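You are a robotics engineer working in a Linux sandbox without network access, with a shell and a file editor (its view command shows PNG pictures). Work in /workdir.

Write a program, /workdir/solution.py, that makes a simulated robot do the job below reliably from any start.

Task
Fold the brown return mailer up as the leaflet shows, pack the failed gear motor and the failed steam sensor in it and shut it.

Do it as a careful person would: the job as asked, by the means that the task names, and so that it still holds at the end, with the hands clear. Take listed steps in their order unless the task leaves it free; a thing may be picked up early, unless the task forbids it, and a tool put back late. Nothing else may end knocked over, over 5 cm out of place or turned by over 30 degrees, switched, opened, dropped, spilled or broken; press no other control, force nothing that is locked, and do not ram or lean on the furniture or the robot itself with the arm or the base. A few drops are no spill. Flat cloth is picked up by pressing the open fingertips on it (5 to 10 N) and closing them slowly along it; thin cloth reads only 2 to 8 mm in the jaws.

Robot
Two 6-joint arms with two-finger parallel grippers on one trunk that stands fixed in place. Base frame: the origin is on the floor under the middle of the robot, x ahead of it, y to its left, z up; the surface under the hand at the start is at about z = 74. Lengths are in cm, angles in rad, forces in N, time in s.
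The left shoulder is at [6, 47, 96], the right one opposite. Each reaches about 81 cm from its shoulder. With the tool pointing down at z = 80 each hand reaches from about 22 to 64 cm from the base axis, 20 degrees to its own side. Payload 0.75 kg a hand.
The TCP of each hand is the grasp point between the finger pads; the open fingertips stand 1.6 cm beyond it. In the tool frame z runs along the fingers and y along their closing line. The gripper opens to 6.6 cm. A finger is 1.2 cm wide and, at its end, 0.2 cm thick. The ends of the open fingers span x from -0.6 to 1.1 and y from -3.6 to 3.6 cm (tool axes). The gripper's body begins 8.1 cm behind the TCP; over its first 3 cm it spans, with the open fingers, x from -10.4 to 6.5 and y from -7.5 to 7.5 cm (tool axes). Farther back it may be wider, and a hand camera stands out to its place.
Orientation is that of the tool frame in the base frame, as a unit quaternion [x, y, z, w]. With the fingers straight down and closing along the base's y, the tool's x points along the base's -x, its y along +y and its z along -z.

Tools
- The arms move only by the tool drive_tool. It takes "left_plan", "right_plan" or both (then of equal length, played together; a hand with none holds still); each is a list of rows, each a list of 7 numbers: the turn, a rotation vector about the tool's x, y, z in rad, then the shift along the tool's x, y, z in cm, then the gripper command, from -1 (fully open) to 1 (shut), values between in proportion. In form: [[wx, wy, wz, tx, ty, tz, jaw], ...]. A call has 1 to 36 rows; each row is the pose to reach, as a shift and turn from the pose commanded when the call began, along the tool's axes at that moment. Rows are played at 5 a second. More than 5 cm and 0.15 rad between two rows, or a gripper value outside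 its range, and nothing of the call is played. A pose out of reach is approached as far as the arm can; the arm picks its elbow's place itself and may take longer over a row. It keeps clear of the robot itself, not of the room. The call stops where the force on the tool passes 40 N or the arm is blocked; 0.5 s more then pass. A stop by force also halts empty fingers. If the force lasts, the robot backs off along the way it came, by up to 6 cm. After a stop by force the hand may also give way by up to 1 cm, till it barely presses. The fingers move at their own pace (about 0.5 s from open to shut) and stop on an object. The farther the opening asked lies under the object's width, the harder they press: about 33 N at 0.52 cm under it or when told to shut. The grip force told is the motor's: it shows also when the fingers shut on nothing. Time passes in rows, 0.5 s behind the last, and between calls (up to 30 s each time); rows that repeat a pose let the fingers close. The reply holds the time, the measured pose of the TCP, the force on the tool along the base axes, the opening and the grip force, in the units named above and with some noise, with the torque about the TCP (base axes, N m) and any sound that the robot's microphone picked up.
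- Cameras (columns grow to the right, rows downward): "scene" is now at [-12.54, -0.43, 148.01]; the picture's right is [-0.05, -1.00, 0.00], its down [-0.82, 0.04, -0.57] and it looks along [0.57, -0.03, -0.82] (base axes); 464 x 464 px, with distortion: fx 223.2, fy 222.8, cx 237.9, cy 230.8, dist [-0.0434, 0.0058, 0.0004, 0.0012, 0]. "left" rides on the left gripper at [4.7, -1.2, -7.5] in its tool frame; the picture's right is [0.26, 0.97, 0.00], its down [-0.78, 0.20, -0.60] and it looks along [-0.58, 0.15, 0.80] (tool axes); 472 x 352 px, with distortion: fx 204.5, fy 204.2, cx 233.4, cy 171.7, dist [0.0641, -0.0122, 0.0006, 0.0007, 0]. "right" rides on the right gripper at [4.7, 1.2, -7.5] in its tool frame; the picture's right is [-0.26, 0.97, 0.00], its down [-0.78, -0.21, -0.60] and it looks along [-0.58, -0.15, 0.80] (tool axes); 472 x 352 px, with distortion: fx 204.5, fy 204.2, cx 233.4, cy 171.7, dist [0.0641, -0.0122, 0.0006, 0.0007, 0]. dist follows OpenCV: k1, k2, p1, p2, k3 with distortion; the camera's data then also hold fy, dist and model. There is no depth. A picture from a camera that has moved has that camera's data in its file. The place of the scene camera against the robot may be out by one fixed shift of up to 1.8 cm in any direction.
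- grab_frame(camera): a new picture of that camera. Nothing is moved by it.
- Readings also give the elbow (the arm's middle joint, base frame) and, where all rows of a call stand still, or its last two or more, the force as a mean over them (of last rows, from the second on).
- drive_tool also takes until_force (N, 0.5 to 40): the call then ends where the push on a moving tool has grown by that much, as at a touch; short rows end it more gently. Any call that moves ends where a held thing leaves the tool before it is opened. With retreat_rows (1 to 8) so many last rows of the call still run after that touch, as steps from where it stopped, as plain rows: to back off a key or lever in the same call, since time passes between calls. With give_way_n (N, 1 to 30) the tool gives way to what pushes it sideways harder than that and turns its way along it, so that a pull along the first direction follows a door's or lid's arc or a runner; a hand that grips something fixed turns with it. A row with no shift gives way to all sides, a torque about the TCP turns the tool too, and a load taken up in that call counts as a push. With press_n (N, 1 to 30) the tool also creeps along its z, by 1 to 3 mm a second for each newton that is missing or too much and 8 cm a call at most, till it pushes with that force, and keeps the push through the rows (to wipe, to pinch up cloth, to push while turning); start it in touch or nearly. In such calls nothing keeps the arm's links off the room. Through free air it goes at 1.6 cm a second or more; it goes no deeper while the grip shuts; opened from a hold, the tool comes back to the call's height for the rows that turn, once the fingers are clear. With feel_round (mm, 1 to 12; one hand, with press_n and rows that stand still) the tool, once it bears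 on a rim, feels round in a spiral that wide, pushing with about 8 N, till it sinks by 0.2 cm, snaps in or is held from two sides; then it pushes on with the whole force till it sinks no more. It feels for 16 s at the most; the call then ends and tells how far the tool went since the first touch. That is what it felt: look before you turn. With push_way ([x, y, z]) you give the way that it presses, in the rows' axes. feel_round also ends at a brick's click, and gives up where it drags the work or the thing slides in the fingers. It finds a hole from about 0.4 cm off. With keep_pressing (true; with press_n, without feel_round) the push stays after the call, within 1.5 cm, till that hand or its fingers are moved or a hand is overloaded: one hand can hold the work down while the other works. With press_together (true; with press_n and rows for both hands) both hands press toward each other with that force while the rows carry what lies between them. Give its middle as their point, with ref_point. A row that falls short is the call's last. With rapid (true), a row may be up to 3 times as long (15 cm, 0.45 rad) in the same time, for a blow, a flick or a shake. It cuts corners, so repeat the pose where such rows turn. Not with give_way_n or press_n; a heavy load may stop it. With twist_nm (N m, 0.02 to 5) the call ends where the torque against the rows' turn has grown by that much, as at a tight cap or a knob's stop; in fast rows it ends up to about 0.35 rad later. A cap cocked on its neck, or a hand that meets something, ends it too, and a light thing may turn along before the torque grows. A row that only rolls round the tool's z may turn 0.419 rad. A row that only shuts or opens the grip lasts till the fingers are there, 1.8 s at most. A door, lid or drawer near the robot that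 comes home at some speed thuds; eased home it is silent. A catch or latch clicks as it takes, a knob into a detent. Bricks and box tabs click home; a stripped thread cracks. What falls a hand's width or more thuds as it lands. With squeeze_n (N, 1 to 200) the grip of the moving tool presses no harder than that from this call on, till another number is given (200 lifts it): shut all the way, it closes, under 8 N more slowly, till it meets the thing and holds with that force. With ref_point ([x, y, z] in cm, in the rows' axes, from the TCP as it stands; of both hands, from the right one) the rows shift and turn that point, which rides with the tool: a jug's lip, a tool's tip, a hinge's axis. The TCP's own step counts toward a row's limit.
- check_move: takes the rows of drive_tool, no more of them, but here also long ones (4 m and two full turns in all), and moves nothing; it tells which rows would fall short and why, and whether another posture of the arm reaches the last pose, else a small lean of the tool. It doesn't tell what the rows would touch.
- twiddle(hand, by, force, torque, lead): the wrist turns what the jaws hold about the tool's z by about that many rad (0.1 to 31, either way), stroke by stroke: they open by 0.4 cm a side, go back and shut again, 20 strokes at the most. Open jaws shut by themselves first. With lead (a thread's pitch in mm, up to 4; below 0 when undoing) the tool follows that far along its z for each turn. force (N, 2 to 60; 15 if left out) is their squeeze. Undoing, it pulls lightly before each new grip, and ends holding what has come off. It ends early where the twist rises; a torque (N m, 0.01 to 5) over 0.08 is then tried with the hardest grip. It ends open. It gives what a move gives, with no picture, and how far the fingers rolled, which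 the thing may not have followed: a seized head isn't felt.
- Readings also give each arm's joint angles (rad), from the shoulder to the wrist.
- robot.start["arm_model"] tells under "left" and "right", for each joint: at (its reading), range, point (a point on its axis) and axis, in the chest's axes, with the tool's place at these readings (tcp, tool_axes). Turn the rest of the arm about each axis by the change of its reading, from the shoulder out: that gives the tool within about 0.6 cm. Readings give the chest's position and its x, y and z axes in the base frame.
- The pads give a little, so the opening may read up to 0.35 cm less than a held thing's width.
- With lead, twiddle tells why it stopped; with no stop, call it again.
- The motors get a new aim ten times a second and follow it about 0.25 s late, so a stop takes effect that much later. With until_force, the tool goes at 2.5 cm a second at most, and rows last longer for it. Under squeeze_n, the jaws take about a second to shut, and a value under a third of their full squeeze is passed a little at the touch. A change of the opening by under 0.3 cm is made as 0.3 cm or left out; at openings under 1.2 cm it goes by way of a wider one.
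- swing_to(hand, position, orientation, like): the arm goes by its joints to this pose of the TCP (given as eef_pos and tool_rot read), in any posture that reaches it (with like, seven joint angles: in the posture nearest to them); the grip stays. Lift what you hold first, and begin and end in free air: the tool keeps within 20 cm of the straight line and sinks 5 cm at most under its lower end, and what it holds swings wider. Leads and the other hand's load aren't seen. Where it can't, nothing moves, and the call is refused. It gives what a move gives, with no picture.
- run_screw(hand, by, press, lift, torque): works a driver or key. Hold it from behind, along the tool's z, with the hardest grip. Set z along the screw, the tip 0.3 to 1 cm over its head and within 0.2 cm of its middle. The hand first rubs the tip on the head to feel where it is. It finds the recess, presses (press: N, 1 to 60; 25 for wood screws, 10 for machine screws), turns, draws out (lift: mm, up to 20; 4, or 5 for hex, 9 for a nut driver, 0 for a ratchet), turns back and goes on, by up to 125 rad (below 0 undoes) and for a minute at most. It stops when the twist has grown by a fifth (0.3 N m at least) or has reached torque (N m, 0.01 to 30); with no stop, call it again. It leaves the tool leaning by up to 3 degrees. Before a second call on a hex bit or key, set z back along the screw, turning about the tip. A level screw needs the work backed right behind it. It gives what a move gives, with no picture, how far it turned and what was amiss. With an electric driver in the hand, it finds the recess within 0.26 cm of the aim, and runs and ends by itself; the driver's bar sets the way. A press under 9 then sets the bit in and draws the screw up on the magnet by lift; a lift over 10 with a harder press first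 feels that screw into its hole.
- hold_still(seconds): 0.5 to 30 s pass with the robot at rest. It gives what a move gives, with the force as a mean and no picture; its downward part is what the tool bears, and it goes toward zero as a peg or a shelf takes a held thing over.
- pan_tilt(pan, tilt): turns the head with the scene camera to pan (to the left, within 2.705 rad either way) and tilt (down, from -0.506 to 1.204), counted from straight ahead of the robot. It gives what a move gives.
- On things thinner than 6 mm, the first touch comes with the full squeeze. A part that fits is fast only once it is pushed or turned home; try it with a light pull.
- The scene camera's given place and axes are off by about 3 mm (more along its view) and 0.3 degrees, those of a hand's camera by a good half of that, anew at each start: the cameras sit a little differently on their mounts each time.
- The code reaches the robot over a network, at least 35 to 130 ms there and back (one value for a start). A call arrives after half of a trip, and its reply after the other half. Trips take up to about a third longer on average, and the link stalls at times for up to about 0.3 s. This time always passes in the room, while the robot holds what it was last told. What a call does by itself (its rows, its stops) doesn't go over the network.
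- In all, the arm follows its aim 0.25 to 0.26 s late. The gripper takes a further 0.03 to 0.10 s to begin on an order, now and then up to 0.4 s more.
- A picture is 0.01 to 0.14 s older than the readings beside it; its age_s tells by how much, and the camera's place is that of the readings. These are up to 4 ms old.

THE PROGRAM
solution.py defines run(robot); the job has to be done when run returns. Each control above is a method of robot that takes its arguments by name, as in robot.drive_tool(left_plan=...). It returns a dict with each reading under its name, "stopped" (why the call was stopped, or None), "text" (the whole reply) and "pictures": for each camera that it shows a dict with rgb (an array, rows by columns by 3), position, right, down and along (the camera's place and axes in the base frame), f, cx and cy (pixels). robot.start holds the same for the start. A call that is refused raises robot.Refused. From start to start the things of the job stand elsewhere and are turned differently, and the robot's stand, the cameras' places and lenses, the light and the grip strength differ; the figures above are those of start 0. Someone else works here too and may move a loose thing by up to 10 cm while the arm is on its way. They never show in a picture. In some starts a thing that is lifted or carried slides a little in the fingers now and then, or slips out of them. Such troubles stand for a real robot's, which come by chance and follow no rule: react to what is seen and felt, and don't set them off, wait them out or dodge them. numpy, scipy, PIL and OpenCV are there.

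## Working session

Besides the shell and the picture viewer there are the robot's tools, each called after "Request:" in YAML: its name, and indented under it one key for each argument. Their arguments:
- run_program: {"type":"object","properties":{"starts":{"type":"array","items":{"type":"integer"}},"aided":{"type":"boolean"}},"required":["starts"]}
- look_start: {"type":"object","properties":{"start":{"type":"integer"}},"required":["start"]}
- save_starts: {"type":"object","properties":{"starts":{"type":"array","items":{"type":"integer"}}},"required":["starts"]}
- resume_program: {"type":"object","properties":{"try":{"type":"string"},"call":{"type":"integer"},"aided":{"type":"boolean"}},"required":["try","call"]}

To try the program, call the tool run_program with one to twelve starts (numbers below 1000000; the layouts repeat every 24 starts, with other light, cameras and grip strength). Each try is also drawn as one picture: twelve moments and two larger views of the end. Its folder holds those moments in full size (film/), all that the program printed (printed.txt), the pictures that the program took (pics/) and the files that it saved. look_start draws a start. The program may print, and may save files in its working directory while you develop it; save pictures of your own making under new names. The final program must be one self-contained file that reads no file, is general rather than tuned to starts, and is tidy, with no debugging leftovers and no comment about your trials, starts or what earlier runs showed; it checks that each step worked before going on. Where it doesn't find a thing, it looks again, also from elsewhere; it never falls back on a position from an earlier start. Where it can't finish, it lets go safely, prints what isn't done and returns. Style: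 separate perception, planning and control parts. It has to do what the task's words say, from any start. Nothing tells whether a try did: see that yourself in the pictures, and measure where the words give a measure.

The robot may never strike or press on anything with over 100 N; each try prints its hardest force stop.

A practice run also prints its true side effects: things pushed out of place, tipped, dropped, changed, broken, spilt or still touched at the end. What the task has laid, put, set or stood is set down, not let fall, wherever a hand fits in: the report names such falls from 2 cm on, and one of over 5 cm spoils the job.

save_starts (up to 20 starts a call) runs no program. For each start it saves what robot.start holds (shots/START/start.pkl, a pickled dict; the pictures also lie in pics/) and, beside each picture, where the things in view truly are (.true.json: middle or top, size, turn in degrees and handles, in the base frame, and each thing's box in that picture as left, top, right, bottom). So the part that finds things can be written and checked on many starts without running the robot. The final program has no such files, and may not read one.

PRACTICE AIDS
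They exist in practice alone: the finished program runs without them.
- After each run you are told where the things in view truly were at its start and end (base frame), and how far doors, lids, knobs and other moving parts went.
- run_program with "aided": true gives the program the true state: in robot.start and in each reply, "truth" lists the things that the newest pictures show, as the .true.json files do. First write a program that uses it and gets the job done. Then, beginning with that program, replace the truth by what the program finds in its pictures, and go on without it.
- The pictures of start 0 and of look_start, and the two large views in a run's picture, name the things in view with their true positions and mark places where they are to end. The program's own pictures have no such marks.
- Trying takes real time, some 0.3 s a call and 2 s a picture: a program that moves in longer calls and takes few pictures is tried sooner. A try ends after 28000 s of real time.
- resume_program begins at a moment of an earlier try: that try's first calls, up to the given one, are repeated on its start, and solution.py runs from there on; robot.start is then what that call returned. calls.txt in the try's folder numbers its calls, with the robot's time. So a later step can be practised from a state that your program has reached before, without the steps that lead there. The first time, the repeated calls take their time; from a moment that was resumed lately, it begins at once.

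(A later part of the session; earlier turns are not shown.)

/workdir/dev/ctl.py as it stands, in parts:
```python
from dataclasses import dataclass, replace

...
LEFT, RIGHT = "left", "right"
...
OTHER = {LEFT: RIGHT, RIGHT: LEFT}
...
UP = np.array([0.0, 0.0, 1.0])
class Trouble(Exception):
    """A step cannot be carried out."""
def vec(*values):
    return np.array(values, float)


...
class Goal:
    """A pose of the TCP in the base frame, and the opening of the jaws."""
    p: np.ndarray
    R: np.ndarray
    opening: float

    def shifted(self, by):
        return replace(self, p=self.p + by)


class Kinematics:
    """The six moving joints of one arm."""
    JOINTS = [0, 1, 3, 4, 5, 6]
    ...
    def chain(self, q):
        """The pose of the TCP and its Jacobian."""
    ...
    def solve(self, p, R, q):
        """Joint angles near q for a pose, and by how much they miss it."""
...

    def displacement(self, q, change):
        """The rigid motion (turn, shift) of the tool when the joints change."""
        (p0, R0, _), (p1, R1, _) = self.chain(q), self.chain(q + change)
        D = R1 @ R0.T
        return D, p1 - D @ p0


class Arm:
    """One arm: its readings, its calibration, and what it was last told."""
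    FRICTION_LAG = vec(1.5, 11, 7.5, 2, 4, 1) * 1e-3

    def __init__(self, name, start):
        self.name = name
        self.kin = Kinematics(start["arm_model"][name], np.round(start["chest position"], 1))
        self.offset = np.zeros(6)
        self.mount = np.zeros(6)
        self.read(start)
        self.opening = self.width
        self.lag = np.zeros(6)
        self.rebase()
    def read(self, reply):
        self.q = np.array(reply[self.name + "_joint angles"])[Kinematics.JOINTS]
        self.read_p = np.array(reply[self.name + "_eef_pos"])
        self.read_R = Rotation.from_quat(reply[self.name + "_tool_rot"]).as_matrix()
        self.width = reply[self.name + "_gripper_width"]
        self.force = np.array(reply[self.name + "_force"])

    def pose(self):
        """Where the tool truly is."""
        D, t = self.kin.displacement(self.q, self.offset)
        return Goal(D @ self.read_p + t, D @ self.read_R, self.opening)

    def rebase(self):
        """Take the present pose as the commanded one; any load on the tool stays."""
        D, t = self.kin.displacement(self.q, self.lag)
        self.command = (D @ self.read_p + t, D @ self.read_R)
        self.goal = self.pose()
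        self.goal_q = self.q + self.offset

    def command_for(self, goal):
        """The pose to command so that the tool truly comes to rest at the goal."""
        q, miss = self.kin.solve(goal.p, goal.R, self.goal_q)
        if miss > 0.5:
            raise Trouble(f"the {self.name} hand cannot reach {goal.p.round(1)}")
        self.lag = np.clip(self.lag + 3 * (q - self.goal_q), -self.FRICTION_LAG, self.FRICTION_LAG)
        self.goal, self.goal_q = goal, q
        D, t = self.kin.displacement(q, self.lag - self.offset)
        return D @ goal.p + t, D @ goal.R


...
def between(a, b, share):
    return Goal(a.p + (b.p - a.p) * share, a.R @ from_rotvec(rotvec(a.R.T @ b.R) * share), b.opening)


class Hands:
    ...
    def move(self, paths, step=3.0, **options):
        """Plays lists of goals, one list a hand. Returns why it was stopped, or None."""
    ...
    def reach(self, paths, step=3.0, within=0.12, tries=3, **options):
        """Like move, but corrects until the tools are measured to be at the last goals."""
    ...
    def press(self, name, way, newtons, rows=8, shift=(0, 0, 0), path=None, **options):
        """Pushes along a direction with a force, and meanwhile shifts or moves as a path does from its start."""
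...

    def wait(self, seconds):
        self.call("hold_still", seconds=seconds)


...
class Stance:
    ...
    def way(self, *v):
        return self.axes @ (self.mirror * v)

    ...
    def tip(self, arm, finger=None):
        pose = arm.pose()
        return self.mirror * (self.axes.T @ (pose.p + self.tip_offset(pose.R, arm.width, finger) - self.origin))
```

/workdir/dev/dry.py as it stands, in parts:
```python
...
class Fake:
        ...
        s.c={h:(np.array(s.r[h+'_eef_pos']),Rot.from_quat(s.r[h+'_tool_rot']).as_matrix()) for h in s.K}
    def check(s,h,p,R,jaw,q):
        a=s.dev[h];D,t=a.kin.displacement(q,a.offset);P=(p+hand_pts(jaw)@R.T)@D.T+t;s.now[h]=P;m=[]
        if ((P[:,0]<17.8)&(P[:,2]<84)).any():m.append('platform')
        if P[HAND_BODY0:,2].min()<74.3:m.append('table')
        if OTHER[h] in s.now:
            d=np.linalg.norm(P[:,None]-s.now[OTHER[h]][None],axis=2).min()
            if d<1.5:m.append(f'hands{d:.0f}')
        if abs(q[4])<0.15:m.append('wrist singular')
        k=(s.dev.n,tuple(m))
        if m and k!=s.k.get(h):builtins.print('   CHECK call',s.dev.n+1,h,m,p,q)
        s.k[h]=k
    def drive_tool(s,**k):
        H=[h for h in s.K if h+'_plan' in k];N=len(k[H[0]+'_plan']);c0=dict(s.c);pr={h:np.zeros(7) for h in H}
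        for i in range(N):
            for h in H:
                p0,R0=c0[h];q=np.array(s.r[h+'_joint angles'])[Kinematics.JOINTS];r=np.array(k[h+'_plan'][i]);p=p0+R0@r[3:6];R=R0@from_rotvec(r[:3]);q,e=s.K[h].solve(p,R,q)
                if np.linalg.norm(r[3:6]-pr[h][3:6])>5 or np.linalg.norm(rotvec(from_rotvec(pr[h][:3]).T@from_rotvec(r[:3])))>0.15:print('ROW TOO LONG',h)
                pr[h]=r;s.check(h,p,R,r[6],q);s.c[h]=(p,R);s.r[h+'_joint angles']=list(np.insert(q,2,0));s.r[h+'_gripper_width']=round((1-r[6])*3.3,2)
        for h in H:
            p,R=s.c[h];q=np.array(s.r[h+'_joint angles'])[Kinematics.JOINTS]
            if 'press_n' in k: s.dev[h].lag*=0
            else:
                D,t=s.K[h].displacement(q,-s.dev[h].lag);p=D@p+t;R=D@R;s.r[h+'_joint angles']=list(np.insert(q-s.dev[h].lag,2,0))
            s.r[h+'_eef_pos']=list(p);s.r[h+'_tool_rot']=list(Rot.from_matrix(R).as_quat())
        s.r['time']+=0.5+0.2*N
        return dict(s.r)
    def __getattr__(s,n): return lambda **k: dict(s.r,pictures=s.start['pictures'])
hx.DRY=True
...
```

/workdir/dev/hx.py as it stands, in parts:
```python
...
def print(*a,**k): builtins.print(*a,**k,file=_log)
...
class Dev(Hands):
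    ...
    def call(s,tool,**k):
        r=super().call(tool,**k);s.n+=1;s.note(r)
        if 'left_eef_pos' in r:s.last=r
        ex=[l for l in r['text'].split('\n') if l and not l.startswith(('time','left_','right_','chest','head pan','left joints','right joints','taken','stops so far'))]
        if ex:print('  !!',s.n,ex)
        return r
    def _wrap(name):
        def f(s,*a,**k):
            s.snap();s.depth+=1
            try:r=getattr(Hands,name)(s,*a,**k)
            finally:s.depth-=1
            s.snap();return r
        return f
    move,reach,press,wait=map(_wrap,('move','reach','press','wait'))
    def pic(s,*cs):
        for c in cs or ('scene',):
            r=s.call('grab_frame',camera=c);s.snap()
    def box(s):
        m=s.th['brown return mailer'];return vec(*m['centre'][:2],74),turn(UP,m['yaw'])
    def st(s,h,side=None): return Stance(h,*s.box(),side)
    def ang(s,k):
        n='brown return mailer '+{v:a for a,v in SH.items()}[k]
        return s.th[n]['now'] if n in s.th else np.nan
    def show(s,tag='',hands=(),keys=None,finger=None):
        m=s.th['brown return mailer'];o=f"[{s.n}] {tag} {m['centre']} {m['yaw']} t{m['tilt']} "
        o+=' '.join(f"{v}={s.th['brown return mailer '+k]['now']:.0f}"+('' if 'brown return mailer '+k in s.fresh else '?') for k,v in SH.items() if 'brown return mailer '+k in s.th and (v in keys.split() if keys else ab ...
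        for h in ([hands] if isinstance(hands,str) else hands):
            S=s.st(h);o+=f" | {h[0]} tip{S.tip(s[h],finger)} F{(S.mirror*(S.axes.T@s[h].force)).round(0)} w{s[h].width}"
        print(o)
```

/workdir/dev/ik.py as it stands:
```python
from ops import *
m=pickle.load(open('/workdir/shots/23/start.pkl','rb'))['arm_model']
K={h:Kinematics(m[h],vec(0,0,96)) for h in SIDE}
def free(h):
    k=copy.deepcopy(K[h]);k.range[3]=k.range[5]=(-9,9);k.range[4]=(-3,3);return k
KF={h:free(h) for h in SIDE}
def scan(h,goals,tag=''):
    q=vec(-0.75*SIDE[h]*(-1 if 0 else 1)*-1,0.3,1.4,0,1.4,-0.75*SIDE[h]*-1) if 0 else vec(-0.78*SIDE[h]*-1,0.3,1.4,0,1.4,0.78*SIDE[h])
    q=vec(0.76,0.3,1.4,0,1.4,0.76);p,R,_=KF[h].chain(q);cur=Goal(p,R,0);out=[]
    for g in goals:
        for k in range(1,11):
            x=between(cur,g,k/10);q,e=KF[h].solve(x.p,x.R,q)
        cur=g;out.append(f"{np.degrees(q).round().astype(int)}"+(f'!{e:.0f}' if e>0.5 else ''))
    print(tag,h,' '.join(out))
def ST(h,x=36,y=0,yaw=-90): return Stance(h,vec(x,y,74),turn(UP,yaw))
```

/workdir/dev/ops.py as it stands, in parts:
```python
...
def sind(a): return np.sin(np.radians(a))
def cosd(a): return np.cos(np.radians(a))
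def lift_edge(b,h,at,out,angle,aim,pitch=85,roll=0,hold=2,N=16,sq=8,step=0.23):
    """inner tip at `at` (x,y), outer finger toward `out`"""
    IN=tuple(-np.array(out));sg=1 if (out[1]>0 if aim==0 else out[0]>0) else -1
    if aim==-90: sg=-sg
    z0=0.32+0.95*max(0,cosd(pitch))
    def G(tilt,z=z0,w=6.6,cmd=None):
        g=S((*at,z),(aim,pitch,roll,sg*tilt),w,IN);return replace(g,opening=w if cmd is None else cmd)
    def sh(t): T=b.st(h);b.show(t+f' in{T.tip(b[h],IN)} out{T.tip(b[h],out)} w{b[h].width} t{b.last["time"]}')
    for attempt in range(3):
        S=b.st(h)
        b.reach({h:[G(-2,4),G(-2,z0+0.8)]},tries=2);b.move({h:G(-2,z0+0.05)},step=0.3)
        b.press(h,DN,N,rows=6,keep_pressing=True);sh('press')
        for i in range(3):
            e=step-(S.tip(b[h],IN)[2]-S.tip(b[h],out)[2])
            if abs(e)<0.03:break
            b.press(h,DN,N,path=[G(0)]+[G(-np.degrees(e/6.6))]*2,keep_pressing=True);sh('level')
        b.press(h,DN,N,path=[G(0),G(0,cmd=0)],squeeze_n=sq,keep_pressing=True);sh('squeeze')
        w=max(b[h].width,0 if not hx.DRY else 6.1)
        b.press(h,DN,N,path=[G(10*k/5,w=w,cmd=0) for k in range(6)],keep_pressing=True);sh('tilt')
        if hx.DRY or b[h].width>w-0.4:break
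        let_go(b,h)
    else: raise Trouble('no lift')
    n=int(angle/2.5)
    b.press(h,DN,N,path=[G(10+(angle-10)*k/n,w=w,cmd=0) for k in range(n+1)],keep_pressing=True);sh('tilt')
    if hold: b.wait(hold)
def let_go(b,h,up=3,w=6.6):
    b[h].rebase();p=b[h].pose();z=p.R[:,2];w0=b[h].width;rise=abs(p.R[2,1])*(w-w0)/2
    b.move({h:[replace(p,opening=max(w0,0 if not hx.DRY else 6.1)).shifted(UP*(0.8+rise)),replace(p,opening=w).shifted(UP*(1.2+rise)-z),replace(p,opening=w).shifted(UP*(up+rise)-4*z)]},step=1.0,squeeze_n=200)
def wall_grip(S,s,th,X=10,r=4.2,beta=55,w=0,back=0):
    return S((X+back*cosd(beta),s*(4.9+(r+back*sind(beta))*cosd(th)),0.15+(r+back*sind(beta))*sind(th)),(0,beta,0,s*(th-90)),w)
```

View /workdir/tmp/a.png

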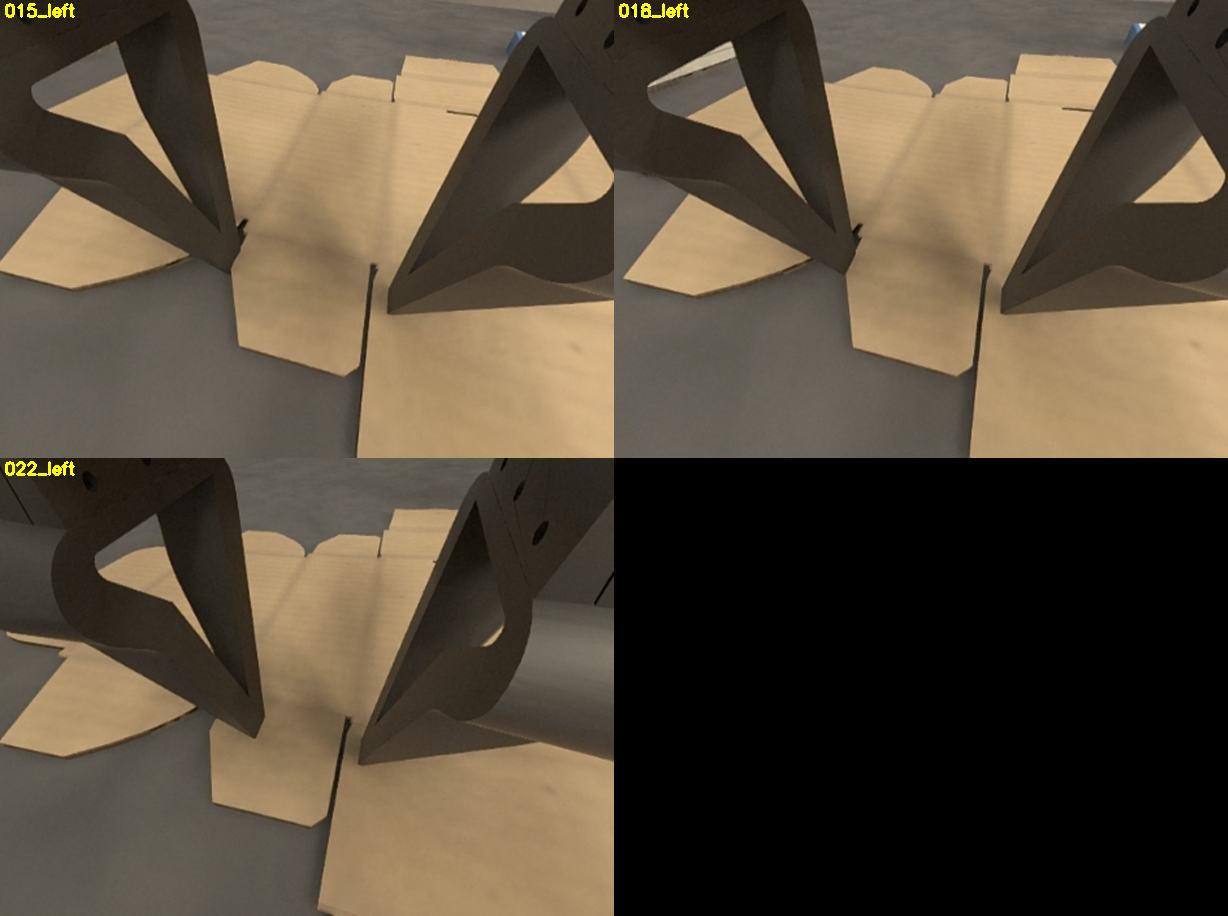

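```bash
cd /workdir; cat > tmp/s1.py <<'E'
import sys;sys.path.insert(0,'/workdir/dev')
from ik import *
for x,y,yaw in((35,-2,-82),(36,0,-90),(34,0,-90)):
  S=ST(RIGHT,x,y,yaw)
  for beta in(90,75,60):
    scan(RIGHT,[wall_grip(S,-1,th,5,3,beta) for th in(58,80,100,120,138)],f'front b{beta}')
  for beta in(38,45):
    scan(RIGHT,[wall_grip(S,1,th,6.8,4.6,beta) for th in(45,70,90,110,135)],f'back b{beta}')
print(np.degrees(K[RIGHT].range).round())
E
python tmp/s1.py
```

```text
front b90 right [ 72  31 110 -54  36  18] [ 62  33  98 -12  44 -28] [ 54  41  82   8  64 -48] [ 48  55  59  19  89 -54] [ 44  70  28  29 115 -50]!6
front b75 right [ 68  27 121 -87  18  47] [ 57  28 109   6  25 -47] [ 49  36  94  23  50 -63] [ 43  49  74  30  75 -63] [ 40  64  52  37  97 -58]
front b60 right [  61   27  129 -168   19  122] [  51   27  118 -295   17  250] [  44   34  104 -312   42  273] [  39   45   87 -314   65  283] [  36   58   69 -312   85  292]
back b38 right [ 26  66  57  62  85 -72] [  28   49   83   65   64 -100] [  31   40  100   77   48 -127] [  34   36  114  105   39 -168] [  40   39  125  145   50 -221]
back b45 right [ 27  68  48  56  90 -66] [ 30  49  79  56  64 -92] [  33   38   98   67   44 -116] [  37   33  113  101   31 -161] [  44   36  126  156   43 -226]
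front b90 right [ 74  37  99 -46  45  18] [ 64  37  90 -12  49 -19] [ 55  44  75   9  66 -39] [ 48  58  55  22  89 -46] [ 44  70  24  34 113 -42]!7
front b75 right [ 71  31 112 -69  25  38] [ 60  31 103  -2  28 -30] [ 51  38  90  23  49 -52] [ 45  49  73  33  72 -56] [ 40  64  53  41  92 -53]
front b60 right [  66   30  122 -135   18  100] [  56   29  114 -307   11  273] [  47   35  102 -311   37  282] [  41   45   87 -310   60  288] [  37   57   72 -307   79  296]
back b38 right [ 26  61  66  67  77 -74] [  29   47   88   71   56 -100] [  34   39  103   87   41 -129] [  39   35  115  121   34 -174] [  46   39  124  162   48 -226]
back b45 right [ 27  63  59  60  81 -67] [ 31  46  84  61  57 -90] [  36   37  101   74   37 -115] [  42   33  114  117   24 -167] [  50   37  124  174   41 -233]
front b90 right [ 77  36 100 -46  46  20] [ 66  36  92 -12  49 -16] [ 57  42  79   9  64 -38] [ 50  55  61  23  85 -46] [ 45  70  36  34 107 -45]!2
front b75 right [ 74  31 114 -69  27  41] [ 63  30 106  -4  27 -26] [ 53  36  94  24  46 -51] [ 46  47  78  34  69 -57] [ 42  60  61  42  89 -54]
front b60 right [  70   29  124 -132   20   99] [  58   28  117 -124   -9   92] [  49   33  106 -129  -34  101] [  43   43   92 -128  -57  107] [  39   54   78 -125  -76  114]
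back b38 right [ 27  58  73  69  75 -77] [  31   45   93   74   55 -103] [  35   37  107   91   40 -132] [  41   34  119  126   34 -178] [  49   38  127  166   50 -228]
back b45 right [ 28  60  66  61  78 -70] [ 32  44  90  63  54 -93] [  37   35  105   78   35 -118] [  44   31  118  123   24 -172] [  53   36  127  178   43 -234]
[[-175.  175.]
 [-104.   70.]
 [   2.  178.]
 [-175.  175.]
 [-105.  126.]
 [-175.  175.]]
```

```bash
cd /workdir; python - <<'E'
s=open('dev/ctl.py').read()
s=s.replace('''    def wait(self, seconds):''','''    def swing(self, name, goal, flipped):
        """Goes to a pose by the joints, with the wrist bent the usual way or flipped."""
        arm = self[name]
        q = arm.kin.posture(goal, flipped)
        p, R, _ = arm.kin.chain(q)
        D, t = arm.kin.displacement(q, -arm.offset)
        reply = self.call("swing_to", hand=name, position=list(map(float, D @ goal.p + t)),
                          orientation=list(map(float, Rotation.from_matrix(D @ goal.R).as_quat())),
                          like=list(map(float, np.insert(q - arm.offset, 2, 0))))
        arm.lag = np.zeros(6)
        arm.rebase()
        return reply["stopped"]

    def wait(self, seconds):''')
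s=s.replace('''    def displacement(self, q, change):''','''    def posture(self, goal, flipped):
        """Joint angles for a pose, with the elbow up and the wrist bent the usual way or flipped."""
        heading = np.arctan2(*(goal.p - self.points[0])[1::-1])
        for twist in (0, -1.5, 1.5):
            for roll in (0, -2, 2):
                q, miss = self.solve(goal.p, goal.R, vec(heading, 0.5, 1.5, twist, -1 if flipped else 1, roll))
                if miss < 0.1 and (q[4] < 0) == flipped:
                    return q
        raise Trouble(f"no posture of the arm reaches {goal.p.round(1)}")

    def displacement(self, q, change):''')
open('dev/ctl.py','w').write(s)
s=open('dev/hx.py').read()
s=s.replace("move,reach,press,wait=map(_wrap,('move','reach','press','wait'))","move,reach,press,wait,swing=map(_wrap,('move','reach','press','wait','swing'))")
open('dev/hx.py','w').write(s)
s=open('dev/dry.py').read()
s=s.replace("    def __getattr__","""    def swing_to(s,hand,position,orientation,like):
        h=hand;q0=np.array(s.r[h+'_joint angles'])[Kinematics.JOINTS];q1=np.array(like)[Kinematics.JOINTS];P=[]
        for u in np.linspace(0,1,20):
            q=q0+(q1-q0)*u;p,R,_=s.K[h].chain(q);P.append(p);s.check(h,p,R,1-s.r[h+'_gripper_width']/3.3,np.where(np.arange(6)==4,1,q) if 0 else q,False)
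        builtins.print('   swing',h,np.degrees(q0).round(),np.degrees(q1).round(),'box',np.min(P,0).round(),np.max(P,0).round())
        s.r[h+'_joint angles']=list(like);s.r[h+'_eef_pos']=position;s.r[h+'_tool_rot']=orientation;s.c[h]=(np.array(position),Rot.from_quat(orientation).as_matrix());s.r['time']+=3
        return dict(s.r)
    def __getattr__""")
s=s.replace("def check(s,h,p,R,jaw,q):","def check(s,h,p,R,jaw,q,sing=True):").replace("if abs(q[4])<0.15:","if sing and abs(q[4])<0.15:")
s=s.replace("s.r[h+'_gripper_width']=round((1-r[6])*3.3,2)","s.r[h+'_gripper_width']=round((1-r[6])*3.3,2) if not ('press_n' in k and r[6]<-0.99 and s.r[h+'_gripper_width']>5) else 6.1")
s=s.replace("s.check(h,p,R,r[6],q)","s.check(h,p,R,r[6] if not ('press_n' in k and s.r[h+'_gripper_width']>5) else -0.85,q)")
open('dev/dry.py','w').write(s)
E
cat >> dev/ops.py <<'E'
def park(b,h):
    return b.st(h)((20,0,16),(20,80,0,0),6.6)
E
cat > solution.py <<'E'
import sys; sys.path.insert(0,'/workdir/dev')
from ops import *
def run(robot):
    b=Dev(robot,23)
    lift_edge(b,LEFT,(4.5,-4.35),(0,-1,0),54,0,pitch=88,hold=0)
    h=R_;S=b.st(h);th=b.ang('F') if not hx.DRY else 58
    G=lambda th,w=0,back=0,r=3:wall_grip(S,-1,th,4.5,r,82,w,back)
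    b.reach({h:[G(80,3,9),G(th,3,5)]},tries=1);b.reach({h:G(th,3)},step=1.5);b.show('fork',h)
    b.move({h:G(th,0)});b.show('pinch',h);b.pic('scene')
    let_go(b,LEFT);b.show('let go',h)
    b.move({LEFT:park(b,LEFT)})
    for a in(80,100,120,132,140):
        b.move({h:[G(x).shifted(DN*0.6) for x in np.arange(th+2,a+1,2)]});th=a;b.show(f'fold {a}',h)
    b.wait(3);b.pic('scene');b.show('held',h)
    b.move({h:[G(x).shifted(DN*0.2) for x in np.arange(138,80,-4)]});b.show('back',h)
    b.move({h:[G(82,3),G(82,3,5)]},step=1.5);b.show('free',h)
    b.move({h:park(b,h)});b.pic('scene');b.show('free',h)
    S=b.st(h);b.swing(h,wall_grip(S,1,60,6.8,4.6,38,3,14),True);b.show('swung',h);print(np.degrees(b[h].q))
    lift_edge(b,LEFT,(8.6,4.3),(0,1,0),38,10,pitch=90,hold=1);b.pic('scene',LEFT,R_)
E
python dev/dry.py 23 | grep -v '^\['
```

```text
   CHECK call 8 right ['platform'] [26.36 -9.9  81.42] [ 1.27  0.37  2.09 -0.95  0.54  0.38]
   CHECK call 9 right ['platform'] [27.3  -9.14 80.75] [ 1.25  0.41  2.06 -0.99  0.52  0.41]
   CHECK call 10 right ['platform'] [29.23 -8.41 77.61] [ 1.21  0.52  2.01 -1.09  0.47  0.49]
   CHECK call 14 right ['platform'] [29.32 -8.4  77.08] [ 1.19  0.53  1.99 -1.02  0.45  0.41]Traceback (most recent call last):
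  File "/workdir/dev/dry.py", line 60, in <module>
    runpy.run_path('/workdir/solution.py')['run'](f);print('time',f.r['time'])
    ~~~~~~~~~~~~~~~~~~~~~~~~~~~~~~~~~~~~~~~~~~~~~^^^
  File "/workdir/solution.py", line 13, in run
    b.move({h:[G(x).shifted(DN*0.6) for x in np.arange(th+2,a+1,2)]});th=a;b.show(f'fold {a}',h)
    ~~~~~~^^^^^^^^^^^^^^^^^^^^^^^^^^^^^^^^^^^^^^^^^^^^^^^^^^^^^^^^^^^
  File "/workdir/dev/hx.py", line 50, in f
    try:r=getattr(Hands,name)(s,*a,**k)
          ~~~~~~~~~~~~~~~~~~~^^^^^^^^^^
  File "/workdir/dev/ctl.py", line 188, in move
    rows[name] += [(*self[name].command_for(between(a, b, k / count)), b.opening)
                     ~~~~~~~~~~~~~~~~~~~~~~^^^^^^^^^^^^^^^^^^^^^^^^^^
  File "/workdir/dev/ctl.py", line 144, in command_for
    raise Trouble(f"the {self.name} hand cannot reach {goal.p.round(1)}")
ctl.Trouble: the right hand cannot reach [34.3 -6.8 76.6]
```

```bash
cd /workdir; cat > solution.py <<'E'
import sys; sys.path.insert(0,'/workdir/dev')
from ops import *
def run(robot):
    b=Dev(robot,23)
    lift_edge(b,LEFT,(4.5,-4.35),(0,-1,0),54,0,pitch=88,hold=0)
    h=R_;S=b.st(h);th=(b.ang('F') if not hx.DRY else 58)+12
    G=lambda th,w=0,back=0,r=3:wall_grip(S,-1,th,4.5,r,73,w,back)
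    b.reach({h:[G(85,4.4,9),G(th,4.4,4)]},tries=1);b.reach({h:G(th,4.4)},step=1.5);b.show('fork',h)
    b.move({h:G(th,0)});b.show('pinch',h);b.pic('scene')
    let_go(b,LEFT);b.show('let go',h)
    b.move({LEFT:park(b,LEFT)})
    for a in(100,120,132,140):
        b.move({h:[G(x).shifted(DN*0.6) for x in np.linspace(th,a,int(a-th)//4+1)[1:]]});th=a;b.show(f'fold {a}',h)
    b.wait(3);b.pic('scene');b.show('held',h)
    b.move({h:[G(x).shifted(DN*0.2) for x in np.arange(138,80,-4)]});b.show('back',h)
    b.move({h:[G(82,3),G(82,3,5)]},step=1.5);b.show('free',h)
    b.move({h:park(b,h)});b.pic('scene');b.show('free',h)
    S=b.st(h);b.swing(h,wall_grip(S,1,60,6.8,4.6,38,3,14),True);b.show('swung',h);print(np.degrees(b[h].q))
    lift_edge(b,LEFT,(8.6,4.3),(0,1,0),38,10,pitch=90,hold=1);b.pic('scene',LEFT,R_)
E
python dev/dry.py 23 | grep -v '^\['
```

```text
   swing right [ 34.  10. 107.  10.  57. -46.] [  13.   50.   67. -123.  -87.   97.] box [ 38. -23.  87.] [ 64. -13.  99.]
ROW TOO LONG left
time 53.00000000000001
```

```bash
cd /workdir; sed -i "s/print('ROW TOO LONG',h)/builtins.print('ROW TOO LONG',h,s.dev.n+1,i,r-pr[h])/" dev/dry.py; sed -i 's/wall_grip(S,1,60,6.8,4.6,38,3,14)/wall_grip(S,1,105,6.8,4.6,38,3,12)/' solution.py; python dev/dry.py 23 | tail -12
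```

```text
   swing right [ 34.  10. 107.  10.  57. -46.] [ 19.  20. 122. -97. -47.  32.] box [ 38. -27.  87.] [ 52. -20.  92.]
[24] swung [35.1, -1.9, 74.1] -82.0 t0  | r tip[16.26  1.8  11.73] F[ 0.  0. -0.] w6.6
[ 19.29  19.67 122.43 -96.57 -47.21  31.53]
[27] press in[ 8.99  4.27 -0.37] out[10.03 10.28 -0.19] w6.1 t44.60000000000001 [35.1, -1.9, 74.1] -82.0 t0 
[28] level in[ 9.02  4.26 -0.39] out[10.07 10.25  0.18] w6.1 t45.50000000000001 [35.1, -1.9, 74.1] -82.0 t0 
[29] level in[ 9.11  4.28 -0.4 ] out[10.13 10.15  0.9 ] w6.1 t46.400000000000006 [35.1, -1.9, 74.1] -82.0 t0 
ROW TOO LONG left 30 0 [-0.23  0.   -0.01  0.02 -0.29 -0.8  -1.  ]
[30] level in[ 9.29  4.4  -0.35] out[10.24  9.82  2.29] w6.1 t47.300000000000004 [35.1, -1.9, 74.1] -82.0 t0 
[31] squeeze in[9.77 7.11 0.97] out[9.77 7.11 0.97] w0.0 t48.00000000000001 [35.1, -1.9, 74.1] -82.0 t0 
[32] tilt in[9.63 7.08 0.4 ] out[9.63 7.08 0.4 ] w0.0 t49.50000000000001 [35.1, -1.9, 74.1] -82.0 t0 
[33] tilt in[ 9.22  6.52 -1.04] out[ 9.22  6.52 -1.04] w0.0 t53.00000000000001 [35.1, -1.9, 74.1] -82.0 t0 
time 53.00000000000001
```

```bash
cd /workdir; python - <<'E'
s=open('dev/ops.py').read()
s=s.replace("sg=1 if (out[1]>0 if aim==0 else out[0]>0) else -1\n    if aim==-90: sg=-sg","sg=np.sign(out[0]*sind(aim)+out[1]*cosd(aim))")
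open('dev/ops.py','w').write(s)
s=open('dev/dry.py').read()
s=s.replace("round((1-r[6])*3.3,2) if not ('press_n' in k and r[6]<-0.99 and s.r[h+'_gripper_width']>5) else 6.1","round((1-r[6])*3.3,2)")
s=s.replace("pr[h]=r;s.check(h,p,R,r[6] if not ('press_n' in k and s.r[h+'_gripper_width']>5) else -0.85,q)","pr[h]=r;r=r.copy()\n                if 'press_n' in k and r[6]<-0.99 and s.r[h+'_gripper_width']>5:r[6]=-0.85\n                s.check(h,p,R,r[6],q)")
open('dev/dry.py','w').write(s)
E
python dev/dry.py 23 | tail -8
```

```text
   swing right [ 34.  10. 107.  10.  57. -46.] [ 19.  20. 122. -97. -47.  32.] box [ 38. -27.  87.] [ 52. -20.  92.]
[24] swung [35.1, -1.9, 74.1] -82.0 t0  | r tip[16.26  1.8  11.73] F[ 0.  0. -0.] w6.6
[ 19.29  19.67 122.43 -96.57 -47.21  31.53]
[27] press in[ 8.93  4.21 -0.38] out[ 9.99 10.21 -0.64] w6.1 t44.60000000000001 [35.1, -1.9, 74.1] -82.0 t0 
[28] squeeze in[ 9.46  7.21 -0.51] out[ 9.46  7.21 -0.51] w0.0 t45.30000000000001 [35.1, -1.9, 74.1] -82.0 t0 
[29] tilt in[ 9.56  7.14 -0.09] out[ 9.56  7.14 -0.09] w0.0 t46.80000000000001 [35.1, -1.9, 74.1] -82.0 t0 
[30] tilt in[9.79 6.58 0.99] out[9.79 6.58 0.99] w0.0 t50.30000000000001 [35.1, -1.9, 74.1] -82.0 t0 
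time 50.30000000000001
```

```bash
cd /workdir; sed -i "s/if 'press_n' in k and r\[6\]<-0.99/if 'press_n' in k and r[6]>0.99/" dev/dry.py; python dev/dry.py 23 | grep -v '^\['
```

```text
   swing right [ 34.  10. 107.  10.  57. -46.] [ 19.  20. 122. -97. -47.  32.] box [ 38. -27.  87.] [ 52. -20.  92.]
time 49.70000000000001
```

Request:
run_program:
  starts: [23]
  aided: true

```text
start 23: the program ran to its end; ended at 77 s after 42 calls; force stops 0; side effects: wr box left back ear is still touched; picture: runs/037_start23/film.png
truly, at the start (base frame, cm): brown return mailer middle [35.1, -1.9, 74.1], turned -82.0 degrees; failed gear motor middle [39.5, 29.3, 74.9], turned -104.0 degrees; brown return mailer inside top [35.5, -1.9, 74.3], turned -82.0 degrees; failed steam sensor middle [30.6, -28.9, 74.9], turned -89.0 degrees; brown return mailer right inner wall middle [37.6, -19.4, 74.1], turned to -0.0 degrees (shut 90.0, open 0.0); brown return mailer right wall top middle [37.2, -16.2, 74.1], turned to -0.0 degrees (shut 90.0, open 0.0); brown return mailer right outer wall middle [36.7, -13.0, 74.1], turned to -0.0 degrees (shut 90.0, open 0.0); brown return mailer right front ear middle [29.0, -13.0, 74.1], turned to -0.0 degrees (shut 90.0, open 0.0); brown return mailer right back ear middle [44.1, -10.8, 74.1], turned to 0.0 degrees (shut 90.0, open 0.0); brown return mailer left inner wall middle [32.6, 15.5, 74.1], turned to -0.0 degrees (shut 90.0, open 0.0); brown return mailer left wall top middle [33.0, 12.4, 74.1], turned to -0.0 degrees (shut 90.0, open 0.0); brown return mailer left outer wall middle [33.5, 9.2, 74.1], turned to -0.0 degrees (shut 90.0, open 0.0); brown return mailer left front ear middle [26.1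, 7.0, 74.1], turned to -0.0 degrees (shut 90.0, open 0.0); brown return mailer left back ear middle [41.2, 9.2, 74.1], turned to 0.0 degrees (shut 90.0, open 0.0); brown return mailer right lid wing middle [51.7, -8.9, 74.1], turned to 0.0 degrees (shut 90.0, open 0.0); brown return mailer front wall middle [27.4, -3.0, 74.1], turned to 0.0 degrees (shut 90.0, open 0.0)
truly, at the end (base frame, cm): brown return mailer middle [34.8, -1.8, 74.2], turned -82.0 degrees; failed gear motor middle [39.5, 29.3, 74.9], turned -104.0 degrees; brown return mailer inside top [35.2, -1.7, 74.3], turned -82.0 degrees; failed steam sensor middle [30.6, -28.9, 74.9], turned -89.0 degrees; brown return mailer left back ear middle [40.9, 9.3, 74.1], turned to 0.0 degrees (shut 90.0, open 0.0); brown return mailer left outer wall middle [33.1, 9.3, 74.2], turned to 0.2 degrees (shut 90.0, open 0.0); brown return mailer left wall top middle [32.7, 12.5, 74.2], turned to 0.0 degrees (shut 90.0, open 0.0); brown return mailer back wall middle [42.5, -0.7, 74.1], turned to 0.0 degrees (shut 90.0, open 0.0); brown return mailer left lid wing middle [48.7, 9.6, 74.2], turned to 0.1 degrees (shut 90.0, open 0.0); brown return mailer left inner wall middle [32.2, 15.7, 74.2], turned to -0.0 degrees (shut 90.0, open 0.0); brown return mailer right inner wall middle [37.3, -19.2, 74.2], turned to -0.0 degrees (shut 90.0, open 0.0); brown return mailer right wall top middle [36.8, -16.1, 74.2], turned to -0.0 degrees (shut 90.0, open 0.0); brown return mailer left front ear middle [25.8, 7.1, 74.7], turned to 0.1 degrees (shut 90.0, open 0.0); brown return mailer lid middle [50.0, 0.4, 74.2], turned to 0.0 degrees (shut 90.0, open 0.0); brown return mailer right outer wall middle [36.4, -12.9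, 74.2], turned to 0.1 degrees (shut 90.0, open 0.0); brown return mailer front wall middle [27.1, -2.9, 74.7], turned to 10.6 degrees (shut 90.0, open 0.0)
truly, parts that move: brown return mailer right inner wall turns from 90 (shut) to 0 (open) degrees: -0 at the start, -0 to -0 on the way, -0 at the end; brown return mailer right wall top turns from 90 (shut) to 0 (open) degrees: -0 at the start, -0 to -0 on the way, -0 at the end; brown return mailer right outer wall turns from 90 (shut) to 0 (open) degrees: -0 at the start, -0 to 0.2 on the way, 0.1 at the end; brown return mailer right front ear turns from 90 (shut) to 0 (open) degrees: -0 at the start, -0 to -0 on the way, -0 at the end; brown return mailer right back ear turns from 90 (shut) to 0 (open) degrees: 0 at the start, 0 to 0.1 on the way, 0 at the end; brown return mailer left inner wall turns from 90 (shut) to 0 (open) degrees: -0 at the start, -0 to -0 on the way, -0 at the end; brown return mailer left wall top turns from 90 (shut) to 0 (open) degrees: -0 at the start, -0 to -0 on the way, 0 at the end; brown return mailer left outer wall turns from 90 (shut) to 0 (open) degrees: -0 at the start, -0 to 0.8 on the way, 0.2 at the end
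```

```bash
cd /workdir; dev/lg
```

```text
/workdir/runs/037_start23
[5] press in[ 4.4  -4.43  0.37] out[  4.28 -10.97   0.16] w6.55 t7.8 [35.1, -1.9, 74.1] -82.0 t0 
[6] squeeze in[ 4.39 -4.47  0.38] out[  4.31 -10.64   0.16] w6.18 t13.4 [35.1, -1.9, 74.1] -82.0 t0 
[7] tilt in[ 4.37 -4.46  0.39] out[  4.29 -10.55   1.22] w6.14 t15.1 [35.1, -1.9, 74.1] -82.0 t0 F=11
[8] tilt in[ 4.23 -4.98  0.53] out[ 4.28 -6.23  2.14] w2.04 t20.0 [34.5, -1.9, 74.2] -80.0 t0 F=12
  !! 9 ["right hand out of reach, approached as far as the arm can: row 20 (row 20: the arm would meet the robot's body; short by 0.5 cm and 0.052 rad)"]
  !! 10 ["right hand out of reach, approached as far as the arm can: row 1 (row 1: the arm would meet the robot's body; short by 1.6 cm and 0.105 rad)"]
  !! 11 ["right hand out of reach, approached as far as the arm can: row 1 (row 1: the arm would meet the robot's body; short by 1.8 cm and 0.105 rad)"]
  !! 12 ["right hand out of reach, approached as far as the arm can: row 1 (row 1: the arm would meet the robot's body; short by 1.8 cm and 0.105 rad)"]
  !! 13 ["right hand out of reach, approached as far as the arm can: row 1 (row 1: the arm would meet the robot's body; short by 1.8 cm and 0.105 rad)"]
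  !! 14 ["right hand out of reach, approached as far as the arm can: row 1 (row 1: the arm would meet the robot's body; short by 1.7 cm and 0.105 rad)"]
[14] fork [34.0, -1.8, 74.2] -80.0 t0 F=12 | r tip[ 6.66 -7.96  7.04] F[-1.  2.  3.] w4.4
  !! 15 ["right hand out of reach, approached as far as the arm can: row 1 (row 1: the arm would meet the robot's body; short by 1.7 cm and 0.105 rad)"]
[15] pinch [34.0, -1.8, 74.2] -80.0 t0 F=12 | r tip[ 6.71 -7.95  7.04] F[-0.  2.  4.] w0.0
[17] let go [34.4, -1.9, 74.2] -80.0 t0 F=10 | r tip[ 6.51 -8.33  7.05] F[-0.  0.  5.] w0.0
  !! 19 ["right hand out of reach, approached as far as the arm can: row 1 (row 1: the arm would meet the robot's body; short by 2.1 cm and 0.122 rad)"]
[19] fold 100 [34.4, -1.9, 74.2] -80.0 t0 F=10 | r tip[ 6.51 -8.32  7.05] F[-0.  1.  5.] w0.0
[20] fold 120 [34.4, -1.9, 74.2] -80.0 t0 F=10 | r tip[ 4.87 -3.77  1.3 ] F[ 5. -6.  2.] w0.0
[21] fold 132 [34.4, -1.9, 74.2] -80.0 t0 F=10 | r tip[ 4.84 -3.33  0.85] F[ 5. -9.  2.] w0.0
[22] fold 140 [34.4, -1.9, 74.2] -80.0 t0 F=10 | r tip[ 4.69 -3.04  0.92] F[  6. -12.   8.] w0.0
[24] held [34.4, -1.9, 74.2] -80.0 t0 F=10 | r tip[ 4.65 -2.99  0.93] F[  5. -10.   8.] w0.0
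[25] back [34.4, -1.9, 74.2] -80.0 t0 F=10 | r tip[ 4.94 -5.87  1.93] F[-5.  7. -3.] w0.0
[26] free [34.4, -1.9, 74.2] -80.0 t0 F=10 | r tip[ 6.34 -6.49  6.86] F[-5.  5. -4.] w3.0
[28] free [34.4, -1.9, 74.2] -80.0 t0 F=10? | r tip[20.36 -0.28 15.26] F[ 0. -0. -4.] w6.59
[29] swung [34.4, -1.9, 74.2] -80.0 t0 F=10? | r tip[16.28  1.9  11.51] F[-0.  2.  2.] w6.59
[ 19.31  20.63 121.18 -98.38 -48.19  31.68]
[34] press in[8.18 4.51 0.37] out[ 9.17 11.02  0.19] w6.59 t62.3 [34.4, -1.9, 74.2] -80.0 t0 F=10?
[35] level in[8.18 4.5  0.39] out[ 9.17 11.02  0.16] w6.59 t63.3 [34.4, -1.9, 74.2] -80.0 t0 F=10?
[36] squeeze in[8.24 4.54 0.39] out[ 9.14 10.43  0.16] w5.96 t68.9 [34.4, -2.0, 74.2] -80.0 t0 F=10?
[37] tilt in[8.2  4.57 0.41] out[ 9.03 10.37  1.22] w5.92 t71.1 [34.4, -2.0, 74.2] -80.0 t0 F=10? B=7 lbe=12
[38] tilt in[8.1  5.2  0.51] out[8.41 7.13 1.93] w2.41 t74.7 [34.5, -2.0, 74.2] -81.0 t0 F=11 lbe=5
```

```bash
cd /workdir; python - <<'E'
s=open('dev/ctl.py').read()
s=s.replace('''    """A pose of the TCP in the base frame, and the opening of the jaws."""
    p: np.ndarray
    R: np.ndarray
    opening: float
''','''    """A pose of the TCP in the base frame, the opening of the jaws, and the force that the tool exerts there."""
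    p: np.ndarray
    R: np.ndarray
    opening: float
    force: np.ndarray = field(default_factory=lambda: np.zeros(3))
''').replace("import dataclass, replace","import dataclass, field, replace")
s=s.replace('''        return replace(self, p=self.p + by)
''','''        return replace(self, p=self.p + by)

    def pushing(self, force):
        return replace(self, force=force)
''')
s=s.replace('''    FRICTION_LAG = vec(1.5, 11, 7.5, 2, 4, 1) * 1e-3
''','''    FRICTION_LAG = vec(1.5, 11, 7.5, 2, 4, 1) * 1e-3
    STIFFNESS = vec(60, 240, 210, 30, 100, 15) * 100
''')
s=s.replace('''        D, t = self.kin.displacement(q, self.lag - self.offset)
''','''        give = self.kin.chain(q)[2][:3].T @ goal.force / self.STIFFNESS
        D, t = self.kin.displacement(q, self.lag + give - self.offset)
''')
s=s.replace('''* share), b.opening)
''','''* share), b.opening,
                a.force + (b.force - a.force) * share)
''')
open('dev/ctl.py','w').write(s)
E
cat > dev/ops.py <<'E'
from hx import *
import hx
def sind(a): return np.sin(np.radians(a))
def cosd(a): return np.cos(np.radians(a))
def lift_edge(b,h,at,out,aim,pitch=88,angle=25,N=16,sq=9,step=0.23):
    """inner tip at `at` (x,y), outer finger toward `out`"""
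    IN=tuple(-np.array(out));sg=np.sign(out[0]*sind(aim)+out[1]*cosd(aim))
    z0=0.32+0.95*max(0,cosd(pitch))
    def G(tilt,z=z0,w=6.6,cmd=None):
        g=S((*at,z),(aim,pitch,0,sg*tilt),w,IN);return replace(g,opening=w if cmd is None else cmd)
    def sh(t): T=b.st(h);b.show(t+f' in{T.tip(b[h],IN)} out{T.tip(b[h],out)} w{b[h].width} t{b.last["time"]}')
    for attempt in range(3):
        S=b.st(h)
        b.reach({h:[G(-2,4),G(-2,z0+0.8)]},tries=2);b.move({h:G(-2,z0+0.05)},step=0.3)
        b.press(h,DN,N,rows=6,keep_pressing=True)
        for i in range(3):
            e=step-(S.tip(b[h],IN)[2]-S.tip(b[h],out)[2])
            if abs(e)<0.03:break
            b.press(h,DN,N,path=[G(0)]+[G(-np.degrees(e/6.6))]*2,keep_pressing=True)
        b.press(h,DN,N,path=[G(0),G(0,cmd=0)],squeeze_n=sq,keep_pressing=True);sh('squeeze')
        w=b[h].width
        b.press(h,DN,N,path=[G(14*k/4,w=w,cmd=0) for k in range(5)],keep_pressing=True);sh('tilt')
        if hx.DRY or b[h].width>w-0.4:break
        let_go(b,h)
    else: raise Trouble('no lift')
    b.press(h,DN,N,path=[G(14+(angle-14)*k/3,w=w,cmd=0) for k in range(4)],keep_pressing=True);sh('tilt')
    let_go(b,h);sh('let go')
def let_go(b,h,up=3,w=6.6):
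    b[h].rebase();p=b[h].pose();z=p.R[:,2];w0=b[h].width;rise=abs(p.R[2,1])*(w-w0)/2
    b.move({h:[replace(p,opening=w).shifted(UP*(0.5+rise)),replace(p,opening=w).shifted(UP*(up+rise)-z)]},step=1.0,squeeze_n=200)
def wall_grip(S,s,th,X=10,r=4.2,beta=55,w=0,back=0):
    return S((X+back*cosd(beta),s*(4.9+(r+back*sind(beta))*cosd(th)),0.15+(r+back*sind(beta))*sind(th)),(0,beta,0,s*(th-90)),w)
def park(b,h):
    return b.st(h)((20,0,16),(20,80,0,0),6.6)
def hold(b,h,at,att,N=22,via=(4,0,8)):
    S=b.st(h);z0=0.32+0.95*cosd(att[1])*abs(cosd(att[2]))
    b.reach({h:[S(vec(*at,z0)+via,att),S((*at,z0+0.8),att)]},tries=1,within=0.3);b.move({h:S((*at,z0+0.05),att)},step=0.3)
    b.press(h,DN,N,rows=6,keep_pressing=True);b.show('hold',h)
def unhold(b,h,by=(6,0,8)):
    S=b.st(h);b[h].rebase();p=b[h].pose();b.move({h:[p.shifted(UP*1.0),p.shifted(S.way(*by))]})
def front_wall(b,h):
    o=OTHER[h];X=2.8
    lift_edge(b,h,(X,-4.35),(0,-1,0),0)
    S=b.st(h);OUT=(0,-1,0);w=4.0
    def F(th,z,f=0,dy=0): return S((X,-4.9-5.8*cosd(th)-0.2*sind(th)+dy,z),(0,85,0,0),w,OUT).pushing(S.way(0,f,0))
    b.move({h:F(0,4,0,-0.8)})
    hold(b,o,(2,1.5),(0,48,0,0))
    b.reach({h:F(0,1.0,0,-0.7)},tries=1);b.move({h:F(0,0.3,0,-0.6)},step=0.4);b.show('behind',h,finger=OUT)
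    for seg in([(10,.3,2),(15,.75,3),(20,1.3,3),(25,1.8,3)],[(30,2.3,3),(40,3.0,3),(50,3.2,3.5)],[(60,3.2,3.5),(75,3.1,4),(88,3,4)]):
        b.move({h:[F(*a) for a in seg]},step=0.8);b.show('sweep',h,finger=OUT)
    G=lambda th,w=0,back=0,r=3,beta=78:wall_grip(S,-1,th,X,r,beta,w,back)
    b.move({h:[G(90,1.0,beta=85).pushing(S.way(0,4,0)),G(90,0,beta=85).pushing(S.way(0,4,0))]},step=0.8);b.show('pinch',h)
    unhold(b,o);b.move({o:park(b,o)});th=90
    for a in(115,130,140):
        b.move({h:[G(x,beta=85-(x-90)*0.25).pushing(DN*5) for x in np.linspace(th,a,int(a-th)//4+1)[1:]]});th=a;b.show(f'fold {a}',h)
    b.wait(3);b.pic('scene');b.show('held',h)
    b.move({h:[G(x,beta=85-max(x-90,0)*0.25) for x in np.arange(138,80,-4)]});b.show('back',h)
    b.move({h:[G(82,3,beta=85),G(82,3,5,beta=85)]},step=1.5);b.show('free',h)
    b.move({h:park(b,h)});b.pic('scene');b.show('free',h)
E
cat > solution.py <<'E'
import sys; sys.path.insert(0,'/workdir/dev')
from ops import *
def run(robot):
    b=Dev(robot,23)
    front_wall(b,R_)
    b.move({R_:b.st(R_)((13,7,9),(90,88,0,0),6.6)})
    lift_edge(b,R_,(7.2,7.3),(1,0,0),90,angle=30);b.pic('scene',R_)
E
python dev/dry.py 23 | grep -v '^\['
```

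```text
   CHECK call 17 right ['hands1'] [31.79 -6.54 78.62] [ 0.97  0.64  1.57  0.09  0.88 -0.72]
   CHECK call 17 right ['hands0'] [32.55 -6.49 78.58] [ 0.96  0.66  1.54  0.09  0.89 -0.73]
   CHECK call 17 right ['hands1'] [33.83 -6.36 78.48] [ 0.94  0.68  1.5   0.09  0.91 -0.75]
   CHECK call 18 right ['hands0'] [33.18 -6.36 79.23] [ 0.95  0.65  1.53  0.09  0.89 -0.74]
   CHECK call 18 right ['hands1'] [32.13 -6.49 79.31] [ 0.97  0.63  1.57  0.09  0.88 -0.72]
   CHECK call 19 left ['hands1'] [35.51  1.33 77.17] [ 0.86  0.69  1.76  1.42  0.38 -1.86]
   CHECK call 23 right ['table'] [34.48 -6.11 76.47] [ 0.69  1.21  0.79  0.74  1.75 -0.93]
time 53.10000000000001
```

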